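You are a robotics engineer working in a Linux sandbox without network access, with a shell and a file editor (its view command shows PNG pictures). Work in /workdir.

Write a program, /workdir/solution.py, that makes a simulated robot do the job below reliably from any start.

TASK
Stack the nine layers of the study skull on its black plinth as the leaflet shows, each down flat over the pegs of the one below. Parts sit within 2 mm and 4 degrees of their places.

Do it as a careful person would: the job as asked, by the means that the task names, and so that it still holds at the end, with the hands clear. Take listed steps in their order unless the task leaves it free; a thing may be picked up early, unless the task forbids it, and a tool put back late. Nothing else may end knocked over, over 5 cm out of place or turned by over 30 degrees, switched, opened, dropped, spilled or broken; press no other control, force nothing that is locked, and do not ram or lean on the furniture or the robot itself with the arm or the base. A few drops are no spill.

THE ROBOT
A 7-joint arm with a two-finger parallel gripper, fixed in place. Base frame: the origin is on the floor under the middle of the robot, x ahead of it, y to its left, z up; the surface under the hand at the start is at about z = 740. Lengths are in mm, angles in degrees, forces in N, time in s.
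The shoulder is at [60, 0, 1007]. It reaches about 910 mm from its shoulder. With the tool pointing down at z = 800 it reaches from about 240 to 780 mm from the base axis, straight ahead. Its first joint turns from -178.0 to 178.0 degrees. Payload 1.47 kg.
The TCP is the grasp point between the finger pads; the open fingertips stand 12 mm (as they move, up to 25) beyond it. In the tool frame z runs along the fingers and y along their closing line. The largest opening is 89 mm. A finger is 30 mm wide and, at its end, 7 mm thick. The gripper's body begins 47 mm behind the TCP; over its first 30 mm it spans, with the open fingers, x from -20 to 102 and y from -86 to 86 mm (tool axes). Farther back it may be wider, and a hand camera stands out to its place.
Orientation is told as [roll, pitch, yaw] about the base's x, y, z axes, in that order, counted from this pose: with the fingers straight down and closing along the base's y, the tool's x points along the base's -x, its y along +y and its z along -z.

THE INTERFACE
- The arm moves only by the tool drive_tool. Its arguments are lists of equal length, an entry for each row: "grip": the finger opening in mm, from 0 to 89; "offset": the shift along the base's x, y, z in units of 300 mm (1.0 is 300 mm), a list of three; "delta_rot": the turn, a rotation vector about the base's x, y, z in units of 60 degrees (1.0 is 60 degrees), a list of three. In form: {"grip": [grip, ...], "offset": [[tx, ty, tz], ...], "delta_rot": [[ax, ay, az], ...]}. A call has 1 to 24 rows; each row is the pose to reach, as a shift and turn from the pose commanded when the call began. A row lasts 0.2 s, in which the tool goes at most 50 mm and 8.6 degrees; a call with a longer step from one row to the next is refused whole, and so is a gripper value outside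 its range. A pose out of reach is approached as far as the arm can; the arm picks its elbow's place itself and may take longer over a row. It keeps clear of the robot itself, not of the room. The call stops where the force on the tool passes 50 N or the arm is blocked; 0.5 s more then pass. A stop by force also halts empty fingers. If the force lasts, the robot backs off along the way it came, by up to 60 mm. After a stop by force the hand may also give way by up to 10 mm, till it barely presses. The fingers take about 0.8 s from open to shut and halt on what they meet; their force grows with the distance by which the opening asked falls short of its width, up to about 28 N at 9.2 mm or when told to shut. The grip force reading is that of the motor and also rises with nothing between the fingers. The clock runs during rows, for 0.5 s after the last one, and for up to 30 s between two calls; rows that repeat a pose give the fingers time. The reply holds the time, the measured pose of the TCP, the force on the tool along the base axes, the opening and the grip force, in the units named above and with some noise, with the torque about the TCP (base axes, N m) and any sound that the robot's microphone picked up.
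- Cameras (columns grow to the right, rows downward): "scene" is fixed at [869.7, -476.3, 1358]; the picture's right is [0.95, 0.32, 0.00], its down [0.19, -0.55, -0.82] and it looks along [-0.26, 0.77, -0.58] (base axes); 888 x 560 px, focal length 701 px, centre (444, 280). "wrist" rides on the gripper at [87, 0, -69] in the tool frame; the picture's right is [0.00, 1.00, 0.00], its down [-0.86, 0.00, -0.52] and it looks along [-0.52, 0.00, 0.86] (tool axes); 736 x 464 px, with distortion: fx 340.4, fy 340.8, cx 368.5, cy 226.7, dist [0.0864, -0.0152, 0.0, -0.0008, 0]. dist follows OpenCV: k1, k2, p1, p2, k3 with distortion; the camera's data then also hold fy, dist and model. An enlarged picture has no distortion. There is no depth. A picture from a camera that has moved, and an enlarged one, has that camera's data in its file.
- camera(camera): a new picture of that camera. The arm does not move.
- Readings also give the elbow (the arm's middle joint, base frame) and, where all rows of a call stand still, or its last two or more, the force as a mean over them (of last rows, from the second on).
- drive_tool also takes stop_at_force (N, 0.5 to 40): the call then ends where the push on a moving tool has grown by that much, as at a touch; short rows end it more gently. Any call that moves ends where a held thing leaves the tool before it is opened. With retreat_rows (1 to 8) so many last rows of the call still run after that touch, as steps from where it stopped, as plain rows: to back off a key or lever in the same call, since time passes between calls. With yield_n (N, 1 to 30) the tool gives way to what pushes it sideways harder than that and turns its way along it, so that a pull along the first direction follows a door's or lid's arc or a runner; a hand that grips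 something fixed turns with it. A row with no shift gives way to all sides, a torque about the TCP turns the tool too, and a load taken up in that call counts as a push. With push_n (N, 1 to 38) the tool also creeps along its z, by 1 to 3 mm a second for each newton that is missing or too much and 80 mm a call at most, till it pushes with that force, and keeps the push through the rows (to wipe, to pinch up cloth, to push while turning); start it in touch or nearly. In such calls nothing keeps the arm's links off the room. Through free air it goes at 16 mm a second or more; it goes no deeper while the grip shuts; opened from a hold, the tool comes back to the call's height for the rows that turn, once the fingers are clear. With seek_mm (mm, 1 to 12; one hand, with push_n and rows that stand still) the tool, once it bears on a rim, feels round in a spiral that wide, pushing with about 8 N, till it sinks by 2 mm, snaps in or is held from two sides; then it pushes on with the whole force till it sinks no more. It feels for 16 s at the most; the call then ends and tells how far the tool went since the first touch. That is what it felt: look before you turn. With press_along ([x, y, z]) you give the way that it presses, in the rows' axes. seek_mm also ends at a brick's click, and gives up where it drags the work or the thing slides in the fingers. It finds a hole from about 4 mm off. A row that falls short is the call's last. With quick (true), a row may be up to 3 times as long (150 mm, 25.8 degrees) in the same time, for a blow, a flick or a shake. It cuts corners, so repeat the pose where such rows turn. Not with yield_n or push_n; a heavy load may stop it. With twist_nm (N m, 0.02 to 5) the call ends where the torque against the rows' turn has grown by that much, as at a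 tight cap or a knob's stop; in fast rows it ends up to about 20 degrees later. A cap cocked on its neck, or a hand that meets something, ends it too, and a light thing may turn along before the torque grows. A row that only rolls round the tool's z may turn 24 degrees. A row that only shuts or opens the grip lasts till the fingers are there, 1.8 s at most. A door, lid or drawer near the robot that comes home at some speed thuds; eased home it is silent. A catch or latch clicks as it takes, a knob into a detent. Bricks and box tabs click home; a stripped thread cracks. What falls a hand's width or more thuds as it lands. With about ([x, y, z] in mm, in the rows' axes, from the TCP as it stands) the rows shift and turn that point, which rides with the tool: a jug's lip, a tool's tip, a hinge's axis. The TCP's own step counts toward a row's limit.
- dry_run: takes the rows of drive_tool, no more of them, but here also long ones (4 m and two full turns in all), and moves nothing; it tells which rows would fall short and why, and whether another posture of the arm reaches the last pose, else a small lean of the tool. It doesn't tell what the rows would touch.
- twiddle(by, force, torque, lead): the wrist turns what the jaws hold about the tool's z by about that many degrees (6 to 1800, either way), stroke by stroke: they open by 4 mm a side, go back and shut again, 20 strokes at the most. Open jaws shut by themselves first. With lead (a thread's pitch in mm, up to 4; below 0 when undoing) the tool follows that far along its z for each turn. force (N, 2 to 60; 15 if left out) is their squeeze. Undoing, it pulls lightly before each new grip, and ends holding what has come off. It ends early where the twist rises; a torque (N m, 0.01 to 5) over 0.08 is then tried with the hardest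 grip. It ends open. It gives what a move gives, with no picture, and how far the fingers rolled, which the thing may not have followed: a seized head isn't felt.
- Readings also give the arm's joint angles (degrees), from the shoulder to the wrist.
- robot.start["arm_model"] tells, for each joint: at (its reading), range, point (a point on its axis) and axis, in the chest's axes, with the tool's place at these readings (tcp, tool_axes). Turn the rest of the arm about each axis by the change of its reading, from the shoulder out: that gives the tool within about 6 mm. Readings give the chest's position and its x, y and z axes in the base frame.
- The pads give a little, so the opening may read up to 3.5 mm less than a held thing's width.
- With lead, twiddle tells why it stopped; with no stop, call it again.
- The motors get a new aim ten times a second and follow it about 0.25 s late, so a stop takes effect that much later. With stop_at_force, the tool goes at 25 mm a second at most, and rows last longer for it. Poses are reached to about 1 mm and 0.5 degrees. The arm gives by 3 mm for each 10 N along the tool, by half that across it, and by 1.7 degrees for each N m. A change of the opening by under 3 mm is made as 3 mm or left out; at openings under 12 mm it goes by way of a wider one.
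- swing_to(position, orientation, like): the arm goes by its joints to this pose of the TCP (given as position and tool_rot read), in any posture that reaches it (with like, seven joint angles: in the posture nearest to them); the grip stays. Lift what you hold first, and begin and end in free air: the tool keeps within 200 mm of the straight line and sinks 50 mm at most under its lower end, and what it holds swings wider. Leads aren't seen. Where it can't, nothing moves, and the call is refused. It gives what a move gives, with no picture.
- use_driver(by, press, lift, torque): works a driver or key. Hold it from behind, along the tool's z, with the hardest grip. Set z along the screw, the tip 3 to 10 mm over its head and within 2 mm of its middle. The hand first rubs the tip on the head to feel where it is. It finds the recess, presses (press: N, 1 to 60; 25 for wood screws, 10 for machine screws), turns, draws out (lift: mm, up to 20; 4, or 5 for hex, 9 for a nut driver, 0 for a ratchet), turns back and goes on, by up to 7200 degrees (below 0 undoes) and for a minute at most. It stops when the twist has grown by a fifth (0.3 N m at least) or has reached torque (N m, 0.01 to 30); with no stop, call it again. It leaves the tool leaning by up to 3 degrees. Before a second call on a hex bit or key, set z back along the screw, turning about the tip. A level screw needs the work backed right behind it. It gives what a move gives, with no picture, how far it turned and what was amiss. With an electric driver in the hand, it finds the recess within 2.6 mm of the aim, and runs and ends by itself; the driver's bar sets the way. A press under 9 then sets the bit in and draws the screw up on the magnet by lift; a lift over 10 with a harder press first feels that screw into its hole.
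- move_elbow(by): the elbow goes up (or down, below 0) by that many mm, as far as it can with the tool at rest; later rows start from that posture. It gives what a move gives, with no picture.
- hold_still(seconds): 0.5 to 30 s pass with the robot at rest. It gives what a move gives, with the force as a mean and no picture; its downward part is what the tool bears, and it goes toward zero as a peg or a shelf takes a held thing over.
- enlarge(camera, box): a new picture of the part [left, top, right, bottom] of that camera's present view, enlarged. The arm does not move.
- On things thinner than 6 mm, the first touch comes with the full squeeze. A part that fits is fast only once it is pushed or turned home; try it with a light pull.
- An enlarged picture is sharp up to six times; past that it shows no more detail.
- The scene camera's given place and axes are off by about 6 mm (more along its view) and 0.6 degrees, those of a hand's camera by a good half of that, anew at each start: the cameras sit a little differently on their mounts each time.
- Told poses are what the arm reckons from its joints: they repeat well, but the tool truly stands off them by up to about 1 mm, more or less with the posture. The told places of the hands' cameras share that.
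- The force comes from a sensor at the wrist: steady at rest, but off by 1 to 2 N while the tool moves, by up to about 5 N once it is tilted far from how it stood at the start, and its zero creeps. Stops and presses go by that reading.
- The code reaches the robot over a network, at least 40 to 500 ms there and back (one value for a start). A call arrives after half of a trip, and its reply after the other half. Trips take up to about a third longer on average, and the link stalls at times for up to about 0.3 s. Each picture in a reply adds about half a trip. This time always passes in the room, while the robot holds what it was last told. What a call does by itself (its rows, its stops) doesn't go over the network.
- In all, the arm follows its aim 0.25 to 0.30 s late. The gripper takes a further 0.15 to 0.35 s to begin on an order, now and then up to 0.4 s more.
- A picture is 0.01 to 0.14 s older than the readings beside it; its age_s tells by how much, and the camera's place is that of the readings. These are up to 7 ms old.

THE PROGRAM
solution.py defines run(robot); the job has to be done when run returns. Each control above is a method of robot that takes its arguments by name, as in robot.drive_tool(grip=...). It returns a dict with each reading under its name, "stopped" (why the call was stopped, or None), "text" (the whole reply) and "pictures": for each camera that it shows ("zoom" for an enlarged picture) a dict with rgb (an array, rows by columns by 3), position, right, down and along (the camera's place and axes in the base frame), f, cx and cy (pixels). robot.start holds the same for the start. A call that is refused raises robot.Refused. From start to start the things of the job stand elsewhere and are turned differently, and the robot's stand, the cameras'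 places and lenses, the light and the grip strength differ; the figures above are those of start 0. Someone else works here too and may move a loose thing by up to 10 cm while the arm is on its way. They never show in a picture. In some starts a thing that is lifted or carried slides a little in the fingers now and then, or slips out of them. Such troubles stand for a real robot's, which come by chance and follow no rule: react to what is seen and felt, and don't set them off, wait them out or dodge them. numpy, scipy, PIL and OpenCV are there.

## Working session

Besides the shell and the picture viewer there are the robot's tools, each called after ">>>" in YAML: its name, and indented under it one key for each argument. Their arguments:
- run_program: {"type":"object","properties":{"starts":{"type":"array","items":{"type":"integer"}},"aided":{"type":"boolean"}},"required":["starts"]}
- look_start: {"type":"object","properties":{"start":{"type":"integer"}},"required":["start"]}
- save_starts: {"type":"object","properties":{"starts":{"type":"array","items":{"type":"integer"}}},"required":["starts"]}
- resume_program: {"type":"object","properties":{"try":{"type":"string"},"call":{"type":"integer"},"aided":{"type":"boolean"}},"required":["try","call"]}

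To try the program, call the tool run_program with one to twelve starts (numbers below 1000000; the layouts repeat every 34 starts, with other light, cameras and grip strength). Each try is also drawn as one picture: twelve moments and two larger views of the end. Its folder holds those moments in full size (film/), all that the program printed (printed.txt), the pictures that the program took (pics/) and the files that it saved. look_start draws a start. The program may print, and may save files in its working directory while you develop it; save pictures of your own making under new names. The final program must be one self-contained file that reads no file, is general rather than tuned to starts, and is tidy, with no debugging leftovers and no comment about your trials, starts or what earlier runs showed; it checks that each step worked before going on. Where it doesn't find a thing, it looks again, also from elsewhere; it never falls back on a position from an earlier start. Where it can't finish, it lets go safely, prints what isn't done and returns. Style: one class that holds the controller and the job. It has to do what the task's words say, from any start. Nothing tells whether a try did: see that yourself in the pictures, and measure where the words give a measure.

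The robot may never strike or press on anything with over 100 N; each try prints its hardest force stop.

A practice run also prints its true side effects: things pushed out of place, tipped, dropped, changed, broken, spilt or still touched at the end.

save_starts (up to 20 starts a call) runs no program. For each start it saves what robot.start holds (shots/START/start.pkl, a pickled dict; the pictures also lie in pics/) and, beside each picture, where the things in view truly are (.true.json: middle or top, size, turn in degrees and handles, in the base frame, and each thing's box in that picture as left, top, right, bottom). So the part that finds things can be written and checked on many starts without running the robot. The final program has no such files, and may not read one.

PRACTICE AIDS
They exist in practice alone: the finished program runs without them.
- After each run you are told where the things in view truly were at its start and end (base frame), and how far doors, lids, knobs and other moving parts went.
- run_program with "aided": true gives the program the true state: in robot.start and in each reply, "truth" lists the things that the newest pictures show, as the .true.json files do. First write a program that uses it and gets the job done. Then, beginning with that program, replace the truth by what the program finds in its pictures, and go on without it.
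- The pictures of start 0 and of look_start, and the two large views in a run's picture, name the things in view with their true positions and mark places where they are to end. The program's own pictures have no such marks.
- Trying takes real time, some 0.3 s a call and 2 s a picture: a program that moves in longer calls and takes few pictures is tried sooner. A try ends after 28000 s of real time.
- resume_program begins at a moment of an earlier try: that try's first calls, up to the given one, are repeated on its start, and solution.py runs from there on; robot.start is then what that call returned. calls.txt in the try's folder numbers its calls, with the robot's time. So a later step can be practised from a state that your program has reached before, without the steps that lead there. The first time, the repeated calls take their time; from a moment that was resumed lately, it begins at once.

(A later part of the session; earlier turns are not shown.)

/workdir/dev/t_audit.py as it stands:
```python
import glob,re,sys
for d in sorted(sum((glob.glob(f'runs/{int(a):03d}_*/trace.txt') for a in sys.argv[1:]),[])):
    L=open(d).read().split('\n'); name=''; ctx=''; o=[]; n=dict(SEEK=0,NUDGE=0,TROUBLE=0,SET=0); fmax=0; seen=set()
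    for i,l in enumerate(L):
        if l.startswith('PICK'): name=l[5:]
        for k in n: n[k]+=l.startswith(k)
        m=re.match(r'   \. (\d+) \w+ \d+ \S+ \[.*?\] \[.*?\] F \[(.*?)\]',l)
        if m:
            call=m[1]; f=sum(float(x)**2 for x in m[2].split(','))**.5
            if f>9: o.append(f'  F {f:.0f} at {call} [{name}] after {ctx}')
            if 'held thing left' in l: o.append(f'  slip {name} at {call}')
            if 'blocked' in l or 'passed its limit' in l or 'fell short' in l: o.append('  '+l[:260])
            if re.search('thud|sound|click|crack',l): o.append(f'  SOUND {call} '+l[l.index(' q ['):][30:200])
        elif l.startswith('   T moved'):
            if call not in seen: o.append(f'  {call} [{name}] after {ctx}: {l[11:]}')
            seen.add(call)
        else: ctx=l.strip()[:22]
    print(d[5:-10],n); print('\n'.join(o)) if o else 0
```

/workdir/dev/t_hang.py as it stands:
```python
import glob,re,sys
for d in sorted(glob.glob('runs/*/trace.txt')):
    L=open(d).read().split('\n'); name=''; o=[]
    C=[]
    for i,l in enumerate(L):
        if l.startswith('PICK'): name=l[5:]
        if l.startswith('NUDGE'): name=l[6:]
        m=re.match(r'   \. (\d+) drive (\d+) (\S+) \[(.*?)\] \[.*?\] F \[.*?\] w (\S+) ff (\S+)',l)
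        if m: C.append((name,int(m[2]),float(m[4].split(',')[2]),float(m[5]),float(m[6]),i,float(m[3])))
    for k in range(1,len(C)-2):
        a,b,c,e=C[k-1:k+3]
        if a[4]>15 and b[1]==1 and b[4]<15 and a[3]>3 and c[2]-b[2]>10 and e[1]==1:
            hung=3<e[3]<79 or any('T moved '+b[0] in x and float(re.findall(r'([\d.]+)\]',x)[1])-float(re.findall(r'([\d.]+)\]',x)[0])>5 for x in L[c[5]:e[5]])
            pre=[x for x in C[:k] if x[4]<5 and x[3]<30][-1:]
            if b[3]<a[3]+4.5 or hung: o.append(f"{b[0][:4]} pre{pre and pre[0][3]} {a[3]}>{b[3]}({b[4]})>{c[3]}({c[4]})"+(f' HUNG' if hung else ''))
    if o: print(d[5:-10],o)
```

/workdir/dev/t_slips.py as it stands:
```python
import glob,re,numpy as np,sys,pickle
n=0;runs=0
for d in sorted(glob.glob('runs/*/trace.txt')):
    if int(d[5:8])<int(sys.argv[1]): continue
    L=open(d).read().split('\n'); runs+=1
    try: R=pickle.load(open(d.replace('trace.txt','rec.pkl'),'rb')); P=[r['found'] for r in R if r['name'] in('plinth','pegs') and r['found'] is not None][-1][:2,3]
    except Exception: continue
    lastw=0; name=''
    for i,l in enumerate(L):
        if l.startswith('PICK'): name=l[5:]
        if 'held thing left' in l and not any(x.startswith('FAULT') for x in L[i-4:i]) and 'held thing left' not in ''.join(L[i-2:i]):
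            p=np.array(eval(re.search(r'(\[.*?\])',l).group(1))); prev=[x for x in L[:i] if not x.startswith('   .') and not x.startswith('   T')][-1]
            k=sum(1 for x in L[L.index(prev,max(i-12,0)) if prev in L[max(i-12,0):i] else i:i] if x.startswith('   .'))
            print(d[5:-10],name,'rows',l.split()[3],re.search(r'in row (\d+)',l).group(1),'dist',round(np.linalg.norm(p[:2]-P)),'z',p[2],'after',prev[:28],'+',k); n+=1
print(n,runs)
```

>>> run_program:
  starts: [100,101,102,103,104,105,106,107,108,109,110,111]
  aided: true

```text
start 100: the program ran to its end; ended at 597 s after 264 calls; force stops 0; side effects: none; picture: runs/027_start100/film.png
truly, at the start (base frame, mm): skull plinth middle [507.0, -283.0, 751.0], turned -12.0 degrees; chin layer middle [358.0, -463.0, 757.0], turned -89.0 degrees; lower teeth layer middle [562.0, -83.0, 757.0], turned 106.0 degrees; upper teeth layer middle [597.0, -597.0, 757.0], turned -10.0 degrees; cheek layer middle [534.0, -459.0, 757.0], turned -89.0 degrees; eye layer middle [400.0, -71.0, 757.0], turned -81.0 degrees; brow layer middle [356.0, -580.0, 757.0], turned -89.0 degrees; forehead layer middle [547.0, 105.0, 757.0], turned -88.0 degrees; dome layer middle [299.0, 80.0, 756.0], turned 83.0 degrees; crown layer middle [430.0, 111.0, 759.0], turned 150.0 degrees; skull board middle [429.0, -27.0, 744.0], turned -85.0 degrees
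truly, at the end (base frame, mm): skull plinth middle [507.0, -283.0, 751.0], turned -12.0 degrees; chin layer middle [507.0, -284.0, 765.0], turned -12.0 degrees; lower teeth layer middle [508.0, -277.0, 776.0], turned -12.0 degrees; upper teeth layer middle [509.0, -272.0, 787.0], turned -12.0 degrees; cheek layer middle [510.0, -267.0, 799.0], turned -12.0 degrees; eye layer middle [511.0, -264.0, 810.0], turned -13.0 degrees; brow layer middle [510.0, -265.0, 821.0], turned -13.0 degrees; forehead layer middle [511.0, -262.0, 832.0], turned -12.0 degrees; dome layer middle [510.0, -265.0, 842.0], turned -12.0 degrees; crown layer middle [508.0, -272.0, 860.0], turned -12.0 degrees; skull leaflet middle [781.0, -271.0, 873.0], turned -92.0 degrees; layer board middle [447.0, -520.0, 744.0], turned -89.0 degrees; skull board middle [429.0, -27.0, 744.0], turned -85.0 degrees
tips 0.37
All nine layers are stacked.
END err [(0.6,0,0),(0.5,0,0),(0.3,0,0),(0.6,0,0),(0.7,0,-1),(0.8,0,-1),(0.6,0,0),(0.9,0,0),(1.3,0,0)]
real 534 calls 264 clock 595.9 offsets [[-0.4,-0.1],[-0.6,0.3],[-0.8,0.4],[-1.0,1.2],'N',[0.5,0.2],[0.0,-0.1],[0.2,0.1],[-0.6,0.2],[-1.0,0.9],'N',[-0.1,-0.3],[-0.4,-0.4]]

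start 101: the program ran to its end; ended at 432 s after 222 calls; force stops 0; side effects: none; picture: runs/027_start101/film.png
truly, at the start (base frame, mm): skull plinth middle [574.0, 352.0, 751.0], turned 152.0 degrees; chin layer middle [532.0, 93.0, 757.0], turned -45.0 degrees; lower teeth layer middle [434.0, 498.0, 757.0], turned 5.0 degrees; upper teeth layer middle [794.0, 155.0, 757.0], turned 66.0 degrees; cheek layer middle [657.0, 217.0, 757.0], turned -45.0 degrees; eye layer middle [291.0, 283.0, 757.0], turned 151.0 degrees; brow layer middle [665.0, 16.0, 757.0], turned 155.0 degrees; forehead layer middle [338.0, 665.0, 754.0], turned 65.0 degrees; dome layer middle [133.0, 452.0, 755.0], turned 54.0 degrees; crown layer middle [244.0, 493.0, 762.0], turned -176.0 degrees; skull board middle [304.0, 445.0, 744.0], turned -45.0 degrees
truly, at the end (base frame, mm): skull plinth middle [574.0, 352.0, 751.0], turned 152.0 degrees; chin layer middle [575.0, 354.0, 765.0], turned 153.0 degrees; lower teeth layer middle [571.0, 347.0, 776.0], turned 153.0 degrees; upper teeth layer middle [569.0, 342.0, 787.0], turned 152.0 degrees; cheek layer middle [567.0, 338.0, 799.0], turned 152.0 degrees; eye layer middle [565.0, 335.0, 810.0], turned 152.0 degrees; brow layer middle [566.0, 336.0, 821.0], turned 153.0 degrees; forehead layer middle [564.0, 334.0, 832.0], turned 153.0 degrees; dome layer middle [565.0, 337.0, 842.0], turned 153.0 degrees; crown layer middle [568.0, 344.0, 860.0], turned 153.0 degrees; skull leaflet middle [721.0, 537.0, 873.0], turned -46.0 degrees; layer board middle [636.0, 113.0, 744.0], turned -45.0 degrees; skull board middle [304.0, 445.0, 744.0], turned -45.0 degrees
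tips 0.12
All nine layers are stacked.
END err [(0.7,0,1),(0.7,0,1),(0.3,0,0),(0.4,0,0),(0.5,0,0),(0.5,0,1),(0.6,0,1),(1.0,0,1),(2.0,0,1)]
real 429 calls 222 clock 432.2 offsets [[-0.2,-0.3],[-0.3,0.0],[-0.0,-0.3],[-0.3,0.1],[-0.1,0.4],[0.4,0.1],[-0.1,-1.0],[-0.1,-0.8],[0.6,0.9]]

start 102: the program ran to its end; ended at 446 s after 233 calls; force stops 0; side effects: none; picture: runs/027_start102/film.png
truly, at the start (base frame, mm): skull plinth middle [637.0, 255.0, 751.0], turned -47.0 degrees; chin layer middle [667.0, 85.0, 757.0], turned -47.0 degrees; lower teeth layer middle [512.0, 467.0, 757.0], turned -58.0 degrees; upper teeth layer middle [873.0, 115.0, 757.0], turned -47.0 degrees; cheek layer middle [796.0, 204.0, 757.0], turned -47.0 degrees; eye layer middle [387.0, 245.0, 757.0], turned 46.0 degrees; brow layer middle [744.0, -4.0, 757.0], turned -47.0 degrees; forehead layer middle [430.0, 593.0, 757.0], turned -23.0 degrees; dome layer middle [215.0, 418.0, 754.0], turned -77.0 degrees; crown layer middle [340.0, 515.0, 762.0], turned 30.0 degrees; skull board middle [392.0, 415.0, 744.0], turned -43.0 degrees
truly, at the end (base frame, mm): skull plinth middle [637.0, 255.0, 751.0], turned -47.0 degrees; chin layer middle [636.0, 254.0, 765.0], turned -47.0 degrees; lower teeth layer middle [642.0, 260.0, 776.0], turned -47.0 degrees; upper teeth layer middle [645.0, 263.0, 787.0], turned -47.0 degrees; cheek layer middle [649.0, 266.0, 799.0], turned -47.0 degrees; eye layer middle [651.0, 268.0, 810.0], turned -47.0 degrees; brow layer middle [650.0, 267.0, 821.0], turned -47.0 degrees; forehead layer middle [653.0, 269.0, 832.0], turned -47.0 degrees; dome layer middle [651.0, 267.0, 842.0], turned -47.0 degrees; crown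 layer middle [646.0, 262.0, 860.0], turned -47.0 degrees; skull leaflet middle [818.0, 498.0, 873.0], turned -40.0 degrees; layer board middle [771.0, 101.0, 744.0], turned -47.0 degrees; skull board middle [392.0, 415.0, 744.0], turned -43.0 degrees
tips 0.21
All nine layers are stacked.
END err [(0.1,0,0),(0.6,0,0),(0.4,0,0),(0.5,0,0),(0.4,0,0),(0.3,0,0),(0.7,0,0),(1.0,0,0),(1.0,0,0)]
real 444 calls 233 clock 446.2 offsets [[-0.2,0.2],[-0.6,0.5],[-0.1,0.0],[0.6,-0.2],[-0.4,0.1],[-0.8,0.3],[-0.8,0.6],[-0.3,0.3],[1.6,-0.8],'N',[-0.2,0.6]]

start 103: the program ran to its end; ended at 445 s after 225 calls; force stops 0; side effects: none; picture: runs/027_start103/film.png
truly, at the start (base frame, mm): skull plinth middle [606.0, 258.0, 751.0], turned 128.0 degrees; chin layer middle [683.0, 75.0, 757.0], turned -44.0 degrees; lower teeth layer middle [493.0, 450.0, 757.0], turned -44.0 degrees; upper teeth layer middle [888.0, 116.0, 757.0], turned -44.0 degrees; cheek layer middle [802.0, 205.0, 757.0], turned 118.0 degrees; eye layer middle [393.0, 293.0, 757.0], turned 122.0 degrees; brow layer middle [753.0, -37.0, 757.0], turned -68.0 degrees; forehead layer middle [425.0, 593.0, 757.0], turned -123.0 degrees; dome layer middle [254.0, 387.0, 756.0], turned -164.0 degrees; crown layer middle [357.0, 485.0, 762.0], turned 32.0 degrees; skull board middle [390.0, 430.0, 744.0], turned -44.0 degrees
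truly, at the end (base frame, mm): skull plinth middle [606.0, 258.0, 751.0], turned 128.0 degrees; chin layer middle [607.0, 258.0, 765.0], turned 128.0 degrees; lower teeth layer middle [601.0, 253.0, 776.0], turned 128.0 degrees; upper teeth layer middle [597.0, 251.0, 787.0], turned 128.0 degrees; cheek layer middle [594.0, 248.0, 799.0], turned 128.0 degrees; eye layer middle [592.0, 245.0, 810.0], turned 128.0 degrees; brow layer middle [592.0, 246.0, 821.0], turned 128.0 degrees; forehead layer middle [590.0, 244.0, 832.0], turned 128.0 degrees; dome layer middle [593.0, 247.0, 842.0], turned 129.0 degrees; crown layer middle [598.0, 251.0, 860.0], turned 130.0 degrees; skull leaflet middle [833.0, 479.0, 873.0], turned -43.0 degrees; layer board middle [787.0, 97.0, 744.0], turned -44.0 degrees; skull board middle [390.0, 430.0, 744.0], turned -44.0 degrees
tips 0.55
All nine layers are stacked.
END err [(0.9,0,0),(1.0,0,0),(0.2,0,0),(0.5,0,0),(1.7,0,0),(0.9,0,0),(1.2,0,0),(1.0,0,1),(0.8,0,2)]
real 439 calls 225 clock 444.9 offsets [[0.3,0.2],[-0.2,-0.1],[-0.9,-0.2],[0.3,-0.4],[0.7,-0.4],[0.3,0.1],[1.1,-0.2],[-0.2,-0.1],[-0.2,-0.1]]

start 104: the program ran to its end; ended at 497 s after 244 calls; force stops 0; side effects: none; picture: runs/027_start104/film.png
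truly, at the start (base frame, mm): skull plinth middle [585.0, 320.0, 751.0], turned -78.0 degrees; chin layer middle [603.0, 93.0, 757.0], turned -45.0 degrees; lower teeth layer middle [477.0, 465.0, 757.0], turned -45.0 degrees; upper teeth layer middle [835.0, 117.0, 757.0], turned 93.0 degrees; cheek layer middle [728.0, 217.0, 757.0], turned -45.0 degrees; eye layer middle [339.0, 318.0, 757.0], turned -124.0 degrees; brow layer middle [684.0, 7.0, 757.0], turned -45.0 degrees; forehead layer middle [456.0, 649.0, 754.0], turned -70.0 degrees; dome layer middle [195.0, 442.0, 755.0], turned 162.0 degrees; skull board middle [375.0, 445.0, 744.0], turned -45.0 degrees; layer board middle [707.0, 113.0, 744.0], turned -45.0 degrees
truly, at the end (base frame, mm): skull plinth middle [585.0, 320.0, 751.0], turned -78.0 degrees; chin layer middle [584.0, 320.0, 765.0], turned -78.0 degrees; lower teeth layer middle [592.0, 322.0, 776.0], turned -78.0 degrees; upper teeth layer middle [596.0, 323.0, 787.0], turned -78.0 degrees; cheek layer middle [601.0, 324.0, 799.0], turned -78.0 degrees; eye layer middle [604.0, 324.0, 810.0], turned -78.0 degrees; brow layer middle [603.0, 324.0, 821.0], turned -78.0 degrees; forehead layer middle [606.0, 324.0, 832.0], turned -78.0 degrees; dome layer middle [602.0, 324.0, 842.0], turned -78.0 degrees; crown layer middle [595.0, 322.0, 860.0], turned -77.0 degrees; skull leaflet middle [756.0, 526.0, 873.0], turned -54.0 degrees; layer board middle [707.0, 113.0, 744.0], turned -45.0 degrees; skull board middle [375.0, 445.0, 744.0], turned -45.0 degrees
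tips -0.32
All nine layers are stacked.
END err [(0.6,0,0),(0.9,0,0),(0.7,0,0),(0.9,0,0),(0.7,0,0),(0.5,0,0),(0.6,0,0),(0.5,0,0),(1.0,0,1)]
real 470 calls 244 clock 496.8 offsets [[-0.4,-0.2],[0.6,-0.1],[-1.1,-0.2],[-1.1,-0.5],'N',[-0.3,-0.8],[0.6,0.0],[0.4,-0.0],[-0.3,0.1],[-0.4,0.6],[0.5,0.2]]

start 105: the program ran to its end; ended at 499 s after 246 calls; force stops 0; side effects: none; picture: runs/027_start105/film.png
truly, at the start (base frame, mm): skull plinth middle [539.0, -184.0, 751.0], turned -10.0 degrees; chin layer middle [394.0, -365.0, 757.0], turned -89.0 degrees; lower teeth layer middle [566.0, -9.0, 757.0], turned -92.0 degrees; upper teeth layer middle [569.0, -479.0, 757.0], turned -89.0 degrees; cheek layer middle [570.0, -361.0, 757.0], turned -89.0 degrees; eye layer middle [373.0, -18.0, 757.0], turned 29.0 degrees; brow layer middle [436.0, -503.0, 757.0], turned -4.0 degrees; forehead layer middle [655.0, 107.0, 757.0], turned -68.0 degrees; dome layer middle [439.0, 135.0, 756.0], turned -1.0 degrees; crown layer middle [529.0, 102.0, 762.0], turned -128.0 degrees; layer board middle [484.0, -422.0, 744.0], turned -89.0 degrees; skull board middle [483.0, 53.0, 744.0], turned -92.0 degrees; skull leaflet middle [839.0, -211.0, 873.0], turned -81.0 degrees
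truly, at the end (base frame, mm): skull plinth middle [539.0, -184.0, 751.0], turned -10.0 degrees; chin layer middle [539.0, -186.0, 765.0], turned -10.0 degrees; lower teeth layer middle [541.0, -178.0, 776.0], turned -10.0 degrees; upper teeth layer middle [542.0, -173.0, 787.0], turned -10.0 degrees; cheek layer middle [543.0, -168.0, 799.0], turned -10.0 degrees; eye layer middle [543.0, -165.0, 810.0], turned -10.0 degrees; brow layer middle [543.0, -166.0, 821.0], turned -10.0 degrees; forehead layer middle [544.0, -163.0, 832.0], turned -10.0 degrees; dome layer middle [543.0, -166.0, 842.0], turned -11.0 degrees; crown layer middle [542.0, -173.0, 860.0], turned -11.0 degrees; skull leaflet middle [839.0, -211.0, 873.0], turned -81.0 degrees; skull board middle [483.0, 53.0, 744.0], turned -92.0 degrees; layer board middle [484.0, -422.0, 744.0], turned -89.0 degrees
tips 0.35
Trouble: the upper teeth layer has slipped out of the fingers.
Trouble: the eye layer has slipped out of the fingers.
Trouble: the forehead layer has slipped out of the fingers.
All nine layers are stacked.
END err [(0.6,0,0),(1.0,0,0),(1.1,0,0),(1.3,0,0),(1.0,0,0),(0.9,0,0),(1.4,0,0),(1.0,0,-1),(1.1,0,-1)]
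real 467 calls 246 clock 499.2 offsets [[-0.2,-0.3],[0.2,0.5],[-0.3,0.9],[-0.6,0.6],[-0.5,0.7],[-0.1,0.4],[-0.2,-0.0],[1.0,-0.7],'N',[-0.2,0.2],[-0.2,0.3]]

start 106: the program ran to its end; ended at 477 s after 242 calls; force stops 0; side effects: none; picture: runs/027_start106/film.png
truly, at the start (base frame, mm): skull plinth middle [519.0, 188.0, 751.0], turned -86.0 degrees; chin layer middle [603.0, 22.0, 757.0], turned -45.0 degrees; lower teeth layer middle [468.0, 398.0, 757.0], turned -45.0 degrees; upper teeth layer middle [808.0, 60.0, 757.0], turned -45.0 degrees; cheek layer middle [728.0, 146.0, 757.0], turned -45.0 degrees; eye layer middle [322.0, 312.0, 757.0], turned 72.0 degrees; brow layer middle [701.0, -55.0, 757.0], turned 119.0 degrees; forehead layer middle [413.0, 532.0, 757.0], turned -105.0 degrees; dome layer middle [193.0, 399.0, 754.0], turned 64.0 degrees; crown layer middle [262.0, 474.0, 759.0], turned -49.0 degrees; skull board middle [365.0, 380.0, 744.0], turned -45.0 degrees; yellow t-shirt middle [211.0, 683.0, 775.0], its own corners (two of the hem, then the upper outer ends) [[151.0, 707.0, 741.0], [220.0, 705.0, 741.0], [275.0, 601.0, 742.0], [200.0, 637.0, 741.0]], the middle of its top edge [207.0, 657.0, 817.0], 17% lying open
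truly, at the end (base frame, mm): skull plinth middle [519.0, 188.0, 751.0], turned -86.0 degrees; chin layer middle [517.0, 187.0, 765.0], turned -86.0 degrees; lower teeth layer middle [525.0, 188.0, 776.0], turned -86.0 degrees; upper teeth layer middle [530.0, 188.0, 787.0], turned -86.0 degrees; cheek layer middle [534.0, 189.0, 799.0], turned -86.0 degrees; eye layer middle [537.0, 189.0, 810.0], turned -86.0 degrees; brow layer middle [536.0, 189.0, 821.0], turned -86.0 degrees; forehead layer middle [540.0, 189.0, 832.0], turned -85.0 degrees; dome layer middle [536.0, 189.0, 842.0], turned -85.0 degrees; crown layer middle [530.0, 189.0, 860.0], turned -85.0 degrees; layer board middle [707.0, 42.0, 744.0], turned -45.0 degrees; skull board middle [365.0, 380.0, 744.0], turned -45.0 degrees; skull leaflet middle [729.0, 527.0, 873.0], turned -33.0 degrees
tips 0.28
Trouble: the brow layer has slipped out of the fingers.
Trouble: the brow layer has slipped out of the fingers.
All nine layers are stacked.
END err [(1.0,0,0),(0.7,0,0),(0.8,0,0),(0.8,0,0),(0.7,0,0),(1.0,0,0),(0.5,0,1),(0.8,0,1),(0.3,0,1)]
real 462 calls 242 clock 476.6 offsets [[-0.8,0.1],[-0.1,-0.5],[0.4,0.7],[0.9,-0.2],[-0.7,0.1],[-0.7,0.1],[0.2,-0.8],[0.1,0.1],[-0.6,-0.4],[-0.7,-0.3]]

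start 107: the program ran to its end; ended at 461 s after 235 calls; force stops 0; side effects: none; picture: runs/027_start107/film.png
truly, at the start (base frame, mm): skull plinth middle [632.0, 298.0, 751.0], turned 105.0 degrees; chin layer middle [638.0, 57.0, 757.0], turned -45.0 degrees; lower teeth layer middle [507.0, 433.0, 757.0], turned -48.0 degrees; upper teeth layer middle [893.0, 111.0, 757.0], turned -91.0 degrees; cheek layer middle [763.0, 182.0, 757.0], turned -45.0 degrees; eye layer middle [381.0, 301.0, 757.0], turned 142.0 degrees; brow layer middle [779.0, -16.0, 757.0], turned 97.0 degrees; forehead layer middle [481.0, 592.0, 757.0], turned -1.0 degrees; dome layer middle [310.0, 541.0, 753.0], turned -119.0 degrees; crown layer middle [338.0, 413.0, 762.0], turned 60.0 degrees; skull board middle [404.0, 420.0, 744.0], turned -48.0 degrees
truly, at the end (base frame, mm): skull plinth middle [632.0, 298.0, 751.0], turned 105.0 degrees; chin layer middle [633.0, 299.0, 765.0], turned 105.0 degrees; lower teeth layer middle [626.0, 297.0, 776.0], turned 105.0 degrees; upper teeth layer middle [621.0, 296.0, 787.0], turned 105.0 degrees; cheek layer middle [616.0, 294.0, 799.0], turned 105.0 degrees; eye layer middle [614.0, 293.0, 810.0], turned 105.0 degrees; brow layer middle [615.0, 294.0, 821.0], turned 105.0 degrees; forehead layer middle [612.0, 293.0, 832.0], turned 105.0 degrees; dome layer middle [615.0, 294.0, 842.0], turned 105.0 degrees; crown layer middle [622.0, 296.0, 860.0], turned 106.0 degrees; skull leaflet middle [795.0, 470.0, 873.0], turned -47.0 degrees; layer board middle [742.0, 78.0, 744.0], turned -45.0 degrees; skull board middle [404.0, 420.0, 744.0], turned -48.0 degrees
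tips 0.51
Trouble: the eye layer has slipped out of the fingers.
All nine layers are stacked.
END err [(0.8,0,0),(0.7,0,0),(0.9,0,0),(0.7,0,0),(0.2,0,0),(0.8,0,0),(0.5,0,0),(0.6,0,0),(1.2,0,1)]
real 454 calls 235 clock 460.5 offsets [[-0.2,0.1],[0.7,0.1],[0.9,0.4],[0.7,0.7],[0.8,-0.4],[-0.8,0.1],[0.7,0.4],[-0.3,-0.4],[1.0,0.5]]

start 108: the program ran to its end; ended at 468 s after 248 calls; force stops 0; side effects: none; picture: runs/027_start108/film.png
truly, at the start (base frame, mm): skull plinth middle [469.0, -123.0, 751.0], turned -93.0 degrees; chin layer middle [392.0, -261.0, 757.0], turned -90.0 degrees; lower teeth layer middle [585.0, 82.0, 757.0], turned 149.0 degrees; upper teeth layer middle [592.0, -402.0, 757.0], turned 2.0 degrees; cheek layer middle [568.0, -261.0, 757.0], turned -90.0 degrees; eye layer middle [393.0, 67.0, 757.0], turned -65.0 degrees; brow layer middle [388.0, -379.0, 757.0], turned -90.0 degrees; forehead layer middle [593.0, 265.0, 757.0], turned 108.0 degrees; dome layer middle [352.0, 213.0, 756.0], turned -88.0 degrees; crown layer middle [356.0, 307.0, 754.0], turned 130.0 degrees; layer board middle [480.0, -320.0, 744.0], turned -90.0 degrees; skull board middle [475.0, 157.0, 744.0], turned -88.0 degrees; skull leaflet middle [827.0, -56.0, 873.0], turned -96.0 degrees
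truly, at the end (base frame, mm): skull plinth middle [469.0, -123.0, 751.0], turned -93.0 degrees; chin layer middle [468.0, -123.0, 765.0], turned -93.0 degrees; lower teeth layer middle [475.0, -124.0, 776.0], turned -93.0 degrees; upper teeth layer middle [480.0, -124.0, 787.0], turned -93.0 degrees; cheek layer middle [485.0, -124.0, 799.0], turned -93.0 degrees; eye layer middle [488.0, -124.0, 810.0], turned -93.0 degrees; brow layer middle [487.0, -125.0, 821.0], turned -93.0 degrees; forehead layer middle [491.0, -125.0, 832.0], turned -93.0 degrees; dome layer middle [488.0, -124.0, 842.0], turned -93.0 degrees; crown layer middle [481.0, -124.0, 860.0], turned -93.0 degrees; layer board middle [480.0, -320.0, 744.0], turned -90.0 degrees; skull leaflet middle [827.0, -56.0, 873.0], turned -96.0 degrees; skull board middle [475.0, 157.0, 744.0], turned -88.0 degrees
tips 0.23
Trouble: the arm did not get to its goal (stopped in row 4: the held thing left the tool; the commanded pose is now the measured one).
Trouble: the chin layer has slipped out of the fingers.
All nine layers are stacked.
END err [(0.5,0,0),(0.8,0,0),(0.5,0,0),(0.3,0,0),(0.3,0,0),(1.1,0,0),(1.4,0,0),(1.2,0,0),(0.9,0,0)]
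real 442 calls 248 clock 467.9 offsets [[-0.4,0.3],[-0.7,0.2],[-0.7,0.4],[0.6,-0.6],[-0.9,0.2],[0.4,0.2],[-0.7,0.7],[-0.3,1.0],[-1.1,0.6],'N',[-0.5,0.1]]

start 109: the program ran to its end; ended at 609 s after 288 calls; force stops 0; side effects: none; picture: runs/027_start109/film.png
truly, at the start (base frame, mm): skull plinth middle [500.0, -203.0, 751.0], turned -103.0 degrees; chin layer middle [387.0, -369.0, 757.0], turned -89.0 degrees; lower teeth layer middle [587.0, -32.0, 757.0], turned -144.0 degrees; upper teeth layer middle [593.0, -512.0, 757.0], turned 145.0 degrees; cheek layer middle [563.0, -368.0, 757.0], turned -89.0 degrees; eye layer middle [362.0, -26.0, 757.0], turned 151.0 degrees; brow layer middle [384.0, -487.0, 757.0], turned -89.0 degrees; forehead layer middle [581.0, 186.0, 755.0], turned -78.0 degrees; dome layer middle [333.0, 106.0, 756.0], turned -90.0 degrees; crown layer middle [362.0, 209.0, 754.0], turned -130.0 degrees; skull board middle [455.0, 48.0, 744.0], turned -90.0 degrees
truly, at the end (base frame, mm): skull plinth middle [500.0, -203.0, 751.0], turned -103.0 degrees; chin layer middle [499.0, -203.0, 765.0], turned -103.0 degrees; lower teeth layer middle [506.0, -205.0, 776.0], turned -103.0 degrees; upper teeth layer middle [510.0, -206.0, 787.0], turned -103.0 degrees; cheek layer middle [515.0, -207.0, 799.0], turned -103.0 degrees; eye layer middle [518.0, -207.0, 810.0], turned -103.0 degrees; brow layer middle [517.0, -207.0, 821.0], turned -103.0 degrees; forehead layer middle [520.0, -208.0, 832.0], turned -103.0 degrees; dome layer middle [517.0, -208.0, 842.0], turned -103.0 degrees; crown layer middle [510.0, -206.0, 860.0], turned -102.0 degrees; skull leaflet middle [790.0, -164.0, 873.0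], turned -87.0 degrees; layer board middle [476.0, -427.0, 744.0], turned -89.0 degrees; skull board middle [455.0, 48.0, 744.0], turned -90.0 degrees
tips -0.68
Trouble: the lower teeth layer has slipped out of the fingers.
Trouble: the eye layer has slipped out of the fingers.
Trouble: the brow layer has slipped out of the fingers.
Trouble: the forehead layer has slipped out of the fingers.
All nine layers are stacked.
END err [(0.6,0,0),(0.6,0,0),(1.0,0,0),(0.6,0,0),(0.3,0,0),(0.5,0,0),(0.5,0,0),(1.1,0,0),(1.0,0,1)]
real 536 calls 288 clock 608.7 offsets [[-0.7,0.2],[-0.4,-0.1],[0.3,0.3],[0.2,0.3],[-0.5,0.4],[0.3,-0.2],[0.1,0.0],[-0.3,-0.0],[0.2,0.6]]

start 110: the program ran to its end; ended at 550 s after 246 calls; force stops 0; side effects: none; picture: runs/027_start110/film.png
truly, at the start (base frame, mm): skull plinth middle [512.0, -101.0, 751.0], turned -74.0 degrees; chin layer middle [365.0, -265.0, 757.0], turned -91.0 degrees; lower teeth layer middle [513.0, 81.0, 757.0], turned 100.0 degrees; upper teeth layer middle [535.0, -387.0, 757.0], turned -91.0 degrees; cheek layer middle [541.0, -269.0, 757.0], turned -91.0 degrees; eye layer middle [311.0, 89.0, 757.0], turned 24.0 degrees; brow layer middle [339.0, -380.0, 757.0], turned 77.0 degrees; forehead layer middle [629.0, 231.0, 754.0], turned -20.0 degrees; dome layer middle [303.0, 236.0, 756.0], turned -93.0 degrees; crown layer middle [400.0, 266.0, 762.0], turned 74.0 degrees; skull board middle [421.0, 170.0, 744.0], turned -93.0 degrees; skull leaflet middle [786.0, -83.0, 873.0], turned -88.0 degrees; layer board middle [452.0, -326.0, 744.0], turned -91.0 degrees
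truly, at the end (base frame, mm): skull plinth middle [503.0, -103.0, 751.0], turned -76.0 degrees; chin layer middle [501.0, -103.0, 765.0], turned -76.0 degrees; lower teeth layer middle [509.0, -101.0, 776.0], turned -76.0 degrees; upper teeth layer middle [513.0, -100.0, 787.0], turned -76.0 degrees; cheek layer middle [518.0, -99.0, 799.0], turned -76.0 degrees; eye layer middle [521.0, -98.0, 810.0], turned -76.0 degrees; brow layer middle [520.0, -98.0, 821.0], turned -76.0 degrees; forehead layer middle [523.0, -98.0, 832.0], turned -76.0 degrees; dome layer middle [520.0, -99.0, 842.0], turned -76.0 degrees; crown layer middle [513.0, -101.0, 860.0], turned -76.0 degrees; skull leaflet middle [786.0, -83.0, 873.0], turned -88.0 degrees; layer board middle [452.0, -326.0, 744.0], turned -91.0 degrees; skull board middle [421.0, 170.0, 744.0], turned -93.0 degrees
tips 0.81
Trouble: the brow layer has slipped out of the fingers.
Trouble: the dome layer has slipped out of the fingers.
All nine layers are stacked.
END err [(0.7,0,0),(0.5,0,0),(0.9,0,0),(0.4,0,0),(0.5,0,0),(0.8,0,0),(0.4,0,0),(0.4,0,0),(1.1,0,0)]
real 495 calls 246 clock 549.7 offsets [[-0.2,-0.4],[-0.3,-0.6],[-0.2,-0.3],[0.1,0.4],[0.6,-0.2],[-0.9,0.1],[0.3,-0.3],[0.3,-0.1],[-0.0,0.4]]

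start 111: the program ran to its end; ended at 446 s after 229 calls; force stops 0; side effects: none; picture: runs/027_start111/film.png
truly, at the start (base frame, mm): skull plinth middle [480.0, -231.0, 751.0], turned 169.0 degrees; chin layer middle [392.0, -411.0, 757.0], turned -90.0 degrees; lower teeth layer middle [610.0, -69.0, 757.0], turned -80.0 degrees; upper teeth layer middle [548.0, -561.0, 757.0], turned -160.0 degrees; cheek layer middle [568.0, -411.0, 757.0], turned -90.0 degrees; eye layer middle [392.0, -59.0, 757.0], turned -90.0 degrees; brow layer middle [383.0, -548.0, 757.0], turned 129.0 degrees; forehead layer middle [613.0, 118.0, 757.0], turned 134.0 degrees; dome layer middle [358.0, 59.0, 756.0], turned -90.0 degrees; crown layer middle [489.0, 151.0, 754.0], turned -68.0 degrees; layer board middle [480.0, -470.0, 744.0], turned -90.0 degrees
truly, at the end (base frame, mm): skull plinth middle [480.0, -231.0, 751.0], turned 169.0 degrees; chin layer middle [480.0, -229.0, 765.0], turned 169.0 degrees; lower teeth layer middle [479.0, -237.0, 776.0], turned 169.0 degrees; upper teeth layer middle [478.0, -242.0, 787.0], turned 169.0 degrees; cheek layer middle [476.0, -246.0, 799.0], turned 169.0 degrees; eye layer middle [476.0, -249.0, 810.0], turned 170.0 degrees; brow layer middle [476.0, -248.0, 821.0], turned 170.0 degrees; forehead layer middle [475.0, -251.0, 832.0], turned 170.0 degrees; dome layer middle [476.0, -248.0, 842.0], turned 170.0 degrees; crown layer middle [477.0, -242.0, 860.0], turned 170.0 degrees; layer board middle [480.0, -470.0, 744.0], turned -90.0 degrees; skull board middle [480.0, 0.0, 744.0], turned -90.0 degrees; skull leaflet middle [807.0, -144.0, 873.0], turned -91.0 degrees
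tips 0.68
All nine layers are stacked.
END err [(0.6,0,0),(0.5,0,0),(0.1,0,0),(1.1,0,0),(0.6,0,1),(0.9,0,1),(1.2,0,1),(0.8,0,1),(0.9,0,1)]
real 426 calls 229 clock 445.7 offsets [[-0.1,-0.0],[-0.3,-0.3],[-0.8,-0.8],[-0.0,0.1],[0.1,-0.2],[0.2,-0.5],[-0.3,-1.1],[0.2,-1.0],[-0.0,0.8]]
```

```bash
cd /workdir && python3 dev/t_audit.py 27 | cut -c1-150; python3 dev/t_hang.py | grep "^027" | grep -c HUNG; python3 dev/t_slips.py 27; grep -n -B6 -A14 "held thing left" runs/027_start108/trace.txt | cut -c1-210 | head -40
```

```text
027_start100 {'SEEK': 0, 'NUDGE': 2, 'TROUBLE': 0, 'SET': 1}
  139 [eye] after PICK eye: eye [400.0, -71.0, 757.0] -81.0 -> [342.0, -74.0, 757.0] -82.0 0
027_start101 {'SEEK': 0, 'NUDGE': 0, 'TROUBLE': 0, 'SET': 1}
  154 [forehead] after feel_down left 11.85 x: forehead [418.0, 516.0, 757.0] 54.0 -> [416.0, 518.0, 757.0] 54.0 0
027_start102 {'SEEK': 0, 'NUDGE': 1, 'TROUBLE': 0, 'SET': 1}
  205 [crown] after M 65 sight_top dome su: dome [651.0, 267.0, 842.0] -47.0 -> [649.0, 267.0, 842.0] -47.0 0
  221 [crown] after feel_down left 0.13 xy: dome [649.0, 267.0, 842.0] -47.0 -> [651.0, 267.0, 842.0] -47.0 0
027_start103 {'SEEK': 0, 'NUDGE': 0, 'TROUBLE': 0, 'SET': 1}
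  79 [upper teeth] after feel_down left 11.65 x: upper teeth [686.0, 84.0, 757.0] 38.0 -> [689.0, 84.0, 757.0] 38.0 0
027_start104 {'SEEK': 0, 'NUDGE': 1, 'TROUBLE': 0, 'SET': 2}
027_start105 {'SEEK': 0, 'NUDGE': 1, 'TROUBLE': 3, 'SET': 0}
  26 [chin] after PICK chin: chin [394.0, -365.0, 757.0] -89.0 -> [406.0, -393.0, 757.0] -86.0 0
  slip upper teeth at 76
  slip eye at 130
  slip forehead at 183
027_start106 {'SEEK': 0, 'NUDGE': 0, 'TROUBLE': 2, 'SET': 0}
  118 [eye] after M 37 measure_held eye : cheek [533.0, 189.0, 799.0] -86.0 -> [535.0, 189.0, 799.0] -86.0 0
  slip brow at 131
  slip brow at 148
  149 [brow] after M 46 sight_top eye sup: brow [540.0, 174.0, 821.0] -86.0 -> [540.0, 171.0, 821.0] -86.0 0
  193 [dome] after PICK dome: dome [193.0, 399.0, 754.0] 64.0 -> [158.0, 420.0, 750.0] 65.0 2
  194 [dome] after PICK dome: dome [158.0, 420.0, 750.0] 65.0 -> [135.0, 433.0, 748.0] 63.0 0
027_start107 {'SEEK': 0, 'NUDGE': 0, 'TROUBLE': 1, 'SET': 1}
  72 [upper teeth] after feel_down left -0.46 x: upper teeth [893.0, 111.0, 757.0] -91.0 -> [893.0, 113.0, 757.0] -91.0 0
  slip eye at 128
  SOUND 128 8] stopped in row 10: the held thing left the tool; the commanded pose is now the measured one heard: thud stopped in row 10: the held thi
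  176 [forehead] after feel_down left -0.2 xy: forehead [481.0, 592.0, 757.0] -1.0 -> [481.0, 590.0, 757.0] 0.0 0
027_start108 {'SEEK': 0, 'NUDGE': 1, 'TROUBLE': 2, 'SET': 0}
  slip chin at 44
  160 [brow] after M 52 measure_held brow: eye [489.0, -124.0, 810.0] -93.0 -> [487.0, -124.0, 810.0] -93.0 0
027_start109 {'SEEK': 0, 'NUDGE': 0, 'TROUBLE': 4, 'SET': 2}
  38 [chin] after PICK chin: chin [387.0, -369.0, 757.0] -89.0 -> [380.0, -398.0, 757.0] -88.0 0
  slip lower teeth at 77
  109 [upper teeth] after feel_down left 12.28 x: upper teeth [395.0, -367.0, 757.0] 103.0 -> [392.0, -368.0, 757.0] 103.0 0
  slip eye at 159
  slip brow at 188
  slip forehead at 220
027_start110 {'SEEK': 1, 'NUDGE': 0, 'TROUBLE': 2, 'SET': 0}
  F 10 at 50 [chin] after feel_down left 9.76 xy
  50 [chin] after feel_down left 9.76 xy: plinth [512.0, -101.0, 751.0] -74.0 -> [503.0, -103.0, 751.0] -76.0 0
  slip brow at 142
  slip dome at 196
  SOUND 196 14] stopped in row 19: the held thing left the tool; the commanded pose is now the measured one heard: thud stopped in row 19: the held th
027_start111 {'SEEK': 0, 'NUDGE': 0, 'TROUBLE': 0, 'SET': 0}
  45 [chin] after feel_down left -1.67 x: chin [392.0, -411.0, 757.0] -90.0 -> [393.0, -409.0, 757.0] -90.0 0
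  215 [crown] after M 65 sight_top dome su: dome [477.0, -248.0, 842.0] 169.0 -> [475.0, -248.0, 842.0] 170.0 0
0
027_start105 upper teeth rows 17 10 dist 144 z 844.1 after  feel_down left -0.54 xy [-0 + 2
027_start105 eye rows 11 8 dist 114 z 891.0 after  feel_down left -0.53 xy [0. + 2
027_start105 forehead rows 7 6 dist 14 z 866.4 after  M 72 sight_top brow sup 0.9 + 0
027_start106 brow rows 6 6 dist 299 z 792.0 after  feel_down left 0.61 xy [-0. + 1
027_start106 brow rows 7 5 dist 10 z 854.7 after  M 46 sight_top eye sup 0.98 + 0
027_start107 eye rows 13 10 dist 117 z 889.3 after  feel_down left 0.11 xy [-0. + 2
027_start108 chin rows 4 4 dist 22 z 788.2 after  M 9 measure_held chin sup 0 + 0
027_start109 lower teeth rows 6 5 dist 179 z 792.6 after  feel_down left 0.52 xy [0.3 + 1
027_start109 eye rows 22 19 dist 115 z 889.5 after  feel_down left -0.04 xy [0. + 2
027_start109 brow rows 6 6 dist 308 z 790.7 after  feel_down left -0.84 xy [-0 + 1
027_start109 forehead rows 15 7 dist 252 z 851.9 after  feel_down left 0.62 xy [-0. + 2
027_start110 brow rows 22 6 dist 293 z 811.2 after  feel_down left 0.61 xy [ 0. + 2
027_start110 dome rows 21 19 dist 114 z 927.6 after  feel_down left -0.15 xy [0. + 2
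13 12
46-   . 38 drive 6 94.3 [379.2, -260.8, 783.8] [0.1, 0.1, -179.8] F [-0.1, 0.1, -0.5] w 72.2 ff 28.1 q [-45, 9, 6, 141, -2, 30, -38]  mean force: [-0.03, 0.14, -0.69]
47-   . 39 drive 8 96.4 [450.5, -237.1, 837.2] [0.2, -0.1, 176.8] F [0.0, -0.1, -0.5] w 72.2 ff 27.8 q [-40, 9, 9, 130, -2, 42, -26]  mean force: [0.09, -0.09, -0.6]
48- M 7 measure_held chin sup 0.96 sc 0.82 vs guess [0.8, 0.25, 0.19][0.05, -0.13, 0.0] z 816.30 tilt 0.30
49- M 8 sight_top pegs sup 0.99 sc 0.70 vs guess [1.48, 0.29, 0.27][-0.0, 0.03, -0.11] z 756.27 tilt 0.03
50-   . 42 drive 7 98.7 [454.0, -122.8, 788.5] [-0.3, 0.0, 177.0] F [-0.1, 0.1, -0.6] w 72.2 ff 27.4 q [-31, 9, 13, 141, -3, 31, -12]  mean force: [-0.04, 0.03, -0.53]
51- M 9 measure_held chin sup 0.97 sc 0.84 vs guess [-0.52, -0.43, -0.16][-0.07, 0.02, -0.03] z 767.47 tilt 0.29
52:   . 44 drive 4 100.1 [454.9, -122.8, 788.2] [0.0, 0.0, 176.9] F [0.6, 0.3, 0.2] w 61.2 ff 0.2 q [-31, 9, 13, 141, -4, 31, -11] stopped in row 4: the held thing left the tool; the commanded pose is now the m
53-TROUBLE
54-   . 45 drive 6 101.9 [455.4, -122.4, 813.0] [-0.1, -0.1, 176.9] F [0.2, 0.2, -0.1] w 0.0 ff 22.6 q [-31, 5, 14, 140, -2, 35, -13]  mean force: [0.14, 0.18, -0.18]
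55-   . 46 drive 1 103.7 [455.4, -122.4, 812.9] [-0.1, -0.1, 176.9] F [0.3, 0.1, -0.4] w 86.6 ff 0.0 q [-31, 5, 14, 140, -2, 35, -13]  mean force: [0.19, 0.18, -0.18]
56-TROUBLE
57-   . 47 drive 6 105.5 [454.8, -122.8, 838.3] [-0.1, -0.1, 176.9] F [0.3, 0.0, -0.3] w 86.6 ff 0.1 q [-31, 1, 14, 139, 0, 40, -14]  mean force: [0.01, 0.1, -0.04]
58-LOCATE chin
59-   . 48 drive 8 107.7 [476.8, -123.6, 865.4] [0.2, 0.3, 163.5] F [-0.3, -0.1, -0.1] w 88.9 ff 0.1 q [-30, 2, 14, 133, -1, 45, 1]  mean force: [0.03, -0.13, 0.02]
60- M 10 locate chin sup 0.86 sc 0.86 vs guess [0.1, -0.36, 12.11][-0.74, 0.06, 176.48] z 756.11 tilt 0.48
61- M 11 locate chin sup 0.86 sc 0.86 vs guess [0.1, -0.36, 0.12][-0.75, 0.07, 176.48] z 756.12 tilt 0.49
62- M 12 locate chin sup 0.86 sc 0.86 vs guess [0.11, -0.36, -11.86][-0.78, 0.09, 176.47] z 756.14 tilt 0.51
63- M 13 locate chin sup 0.86 sc 0.86 vs guess [-59.33, 71.9, -22.97][-18.75, -15.98, 94.98] z 756.20 tilt 0.55
64- located [476.84, -124.0, 756.2][-0.78, 0.32, 176.46]
65-PICK chin
66-   . 50 drive 8 111.0 [454.5, -122.4, 820.2] [0.0, 0.3, 176.2] F [0.1, 0.2, 0.1] w 86.2 ff 0.0 q [-30, 4, 13, 140, -1, 36, -12]  mean force: [0.13, 0.07, -0.07]
```

```bash
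cd /workdir && cat mk.sh && wc -l src/*.py dev/outlines.py && cat src/a_head.py && cat src/d_hand.py
```

```text
#!/bin/bash
cd /workdir
cat src/a_head.py dev/outlines.py src/c_vision.py src/d_hand.py src/e_job.py > dev/core.py
if [ "$1" = final ]; then cat dev/core.py src/f_run.py > solution.py; else cat dev/core.py dev/wrap.py $2 > solution.py; fi
python3 -m py_compile solution.py && wc -l solution.py
   31 src/a_head.py
  315 src/c_vision.py
   82 src/d_hand.py
  717 src/e_job.py
    4 src/f_run.py
   68 dev/outlines.py
 1217 total
"""Stacks the nine layers of the study skull on its plinth.

The hand camera finds each part by its outline. A layer is taken by its middle bar, measured again in the
fingers, lined up with the pegs below and lowered by feel. Lengths are in mm, angles in degrees, poses are
4 x 4 matrices. A layer's frame lies on its underside, midway between its holes, with x toward the face;
the plinth's frame lies on its top, midway between its pegs.
"""
from contextlib import suppress
from itertools import product
from types import SimpleNamespace

import cv2
import numpy as np
from scipy import fft
from scipy.optimize import least_squares
from scipy.spatial.transform import Rotation

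LAYERS = ('chin', 'lower teeth', 'upper teeth', 'cheek', 'eye', 'brow', 'forehead', 'dome', 'crown')
THICKNESS = 11.2
PEG_HEIGHT = 7.0
KNOB = -1.8
PLINTH_HEIGHT = 16.0
BOARD_HEIGHT = 8.0
TABLE = 740.0
LEAFLET_LEAN = 30.0
ASIDE = 115.0
TROUBLES_PER_LAYER = 10
UPRIGHT = (5, 0.02, 0.02, 3)

# Outlines in tenths of a mm, with the material on their left: 'top' on the upper face, 'foot' on the
# underside, 'brim' where the upper face meets a sloping side. All but dome and crown are mirrored in y.


# ---- The hand

DOWN = np.diag([-1.0, 1, -1, 1])
OUTWARD = np.diag([1.0, -1, -1, 1])
WIDE = 89.0

# Where the fingers may take a layer: its width there, the best x, the ends of the slots beside its bar, and
# how low the tips go.
HOLDS = {
    'chin': (72, 22, (0, 0), 3.5), 'lower teeth': (14, -16.5, (-32, 0), 4.5),
    'upper teeth': (14, -14, (-54, 18), 4.0), 'cheek': (14, -4, (-46, 28), 3.5), 'eye': (14, -12, (-57, 33), 3.5),
    'brow': (14, 0, (-43, 28), 3.5), 'forehead': (14, -14, (-43, 17), 3.5), 'dome': (14, 9.3, (-6, 24), 5.3),
    'crown': (14, KNOB, (0, 0), 17.5)}


def hand_boxes(opening):
    """The spans of the finger links, the gripper's body, the camera and the wrist, in the tool's frame."""
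    links = 53 + 0.38 * opening
    return (((-12, 12), (-links, links), (-100, -36)), ((-25, 25), (-52, 52), (-160, -48)),
            ((-60, 45), (-45, 45), (-240, -83)), ((70, 115), (-50, 50), (-100, -55)),
            ((-60, 60), (-60, 60), (-320, -240)))


def hand_corners(opening):
    return np.vstack([corners(*spans) for spans in hand_boxes(opening)])


def hand_room(points, opening):
    """The gap between the hand behind its fingers and points in the tool's frame."""
    return min(box_distance(points, *zip(*spans)) for spans in hand_boxes(opening))


def tip_length(opening):
    """How far the fingertips stand beyond the TCP."""
    return np.sqrt(55 ** 2 - (opening / 2 - 9) ** 2) - 30


def finger_room(points, opening):
    """The gap between the fingers and points in the tool's frame."""
    points = np.c_[points[:, 0], np.abs(points[:, 1]) - opening / 2, points[:, 2] - tip_length(opening)]
    return min(box_distance(points, (-16, 0, -60), (16, 7, 0)), box_distance(points, (-9, 0, -60), (9, 13, -9.5)))


def fingers_at(floor, pitch, opening):
    """The tool's pose, leaning toward x, with the lowest corner of the fingertips at the height floor."""
    height = floor + 15 * np.sin(np.radians(pitch))
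    return shift(z=height) @ spin(y=-pitch) @ OUTWARD @ shift(z=-tip_length(opening))


def holds_of(name, model):
    """The ways to hold a layer, each with the tool's pose in the layer's frame.

    A peg can be pinched from any side, which serves to fetch a layer but is not firm enough to stack it.
    """
    width, best, (first, last), floor = HOLDS[name]
    outline = model[(model[:, 7] == 0) & (np.abs(model[:, 1]) > 5), :2]
    walls = np.vstack([np.c_[outline, np.full(len(outline), z)] for z in (3, 7, THICKNESS)])
    holds = []
    for yaw, pitch in product(range(0, 360, 30 if name == 'crown' else 180), (0, 8, 16, 24, 30, 36)):
        past_lowest_corner = 15 * np.cos(np.radians(pitch)) * np.cos(np.radians(yaw))
        for x in (best, *(np.arange(first, last, 4.0) + past_lowest_corner)):
            tool = shift(x) @ spin(z=yaw) @ fingers_at(floor, pitch, width)
            if name in ('chin', 'crown'):
                room, opening = 3.0, width + 14
            else:
                room, opening = max((finger_room(apply(inverse(tool), walls), w), w) for w in (17, 18, 20, 22, 24))
            if room > 0.6:
                cost = pitch + 0.3 * abs(x - best) + 4 * max(2.5 - room, 0)
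                holds.append(SimpleNamespace(tool=tool, x=x, opening=opening, width=width, firm=True, cost=cost))
    for x, yaw, pitch in product(pegs_of(name), range(0, 360, 20), (0, 24, 30, 36, 42)):
        beyond = 15 * np.cos(np.radians(pitch)) - 1 if pitch else 0
        tool = shift(x) @ spin(z=yaw) @ shift(beyond) @ fingers_at(THICKNESS, pitch, 6)
        cost = 40 + pitch + 0.3 * abs(x - best)
        holds.append(SimpleNamespace(tool=tool, x=x, opening=12, width=6, firm=False, cost=cost))
    return holds


def blend(a, b, share):
    rotation = turn(share * turn_of(b[:3, :3] @ a[:3, :3].T)) @ a[:3, :3]
    return frame(rotation, a[:3, 3] + share * (b[:3, 3] - a[:3, 3]))
```

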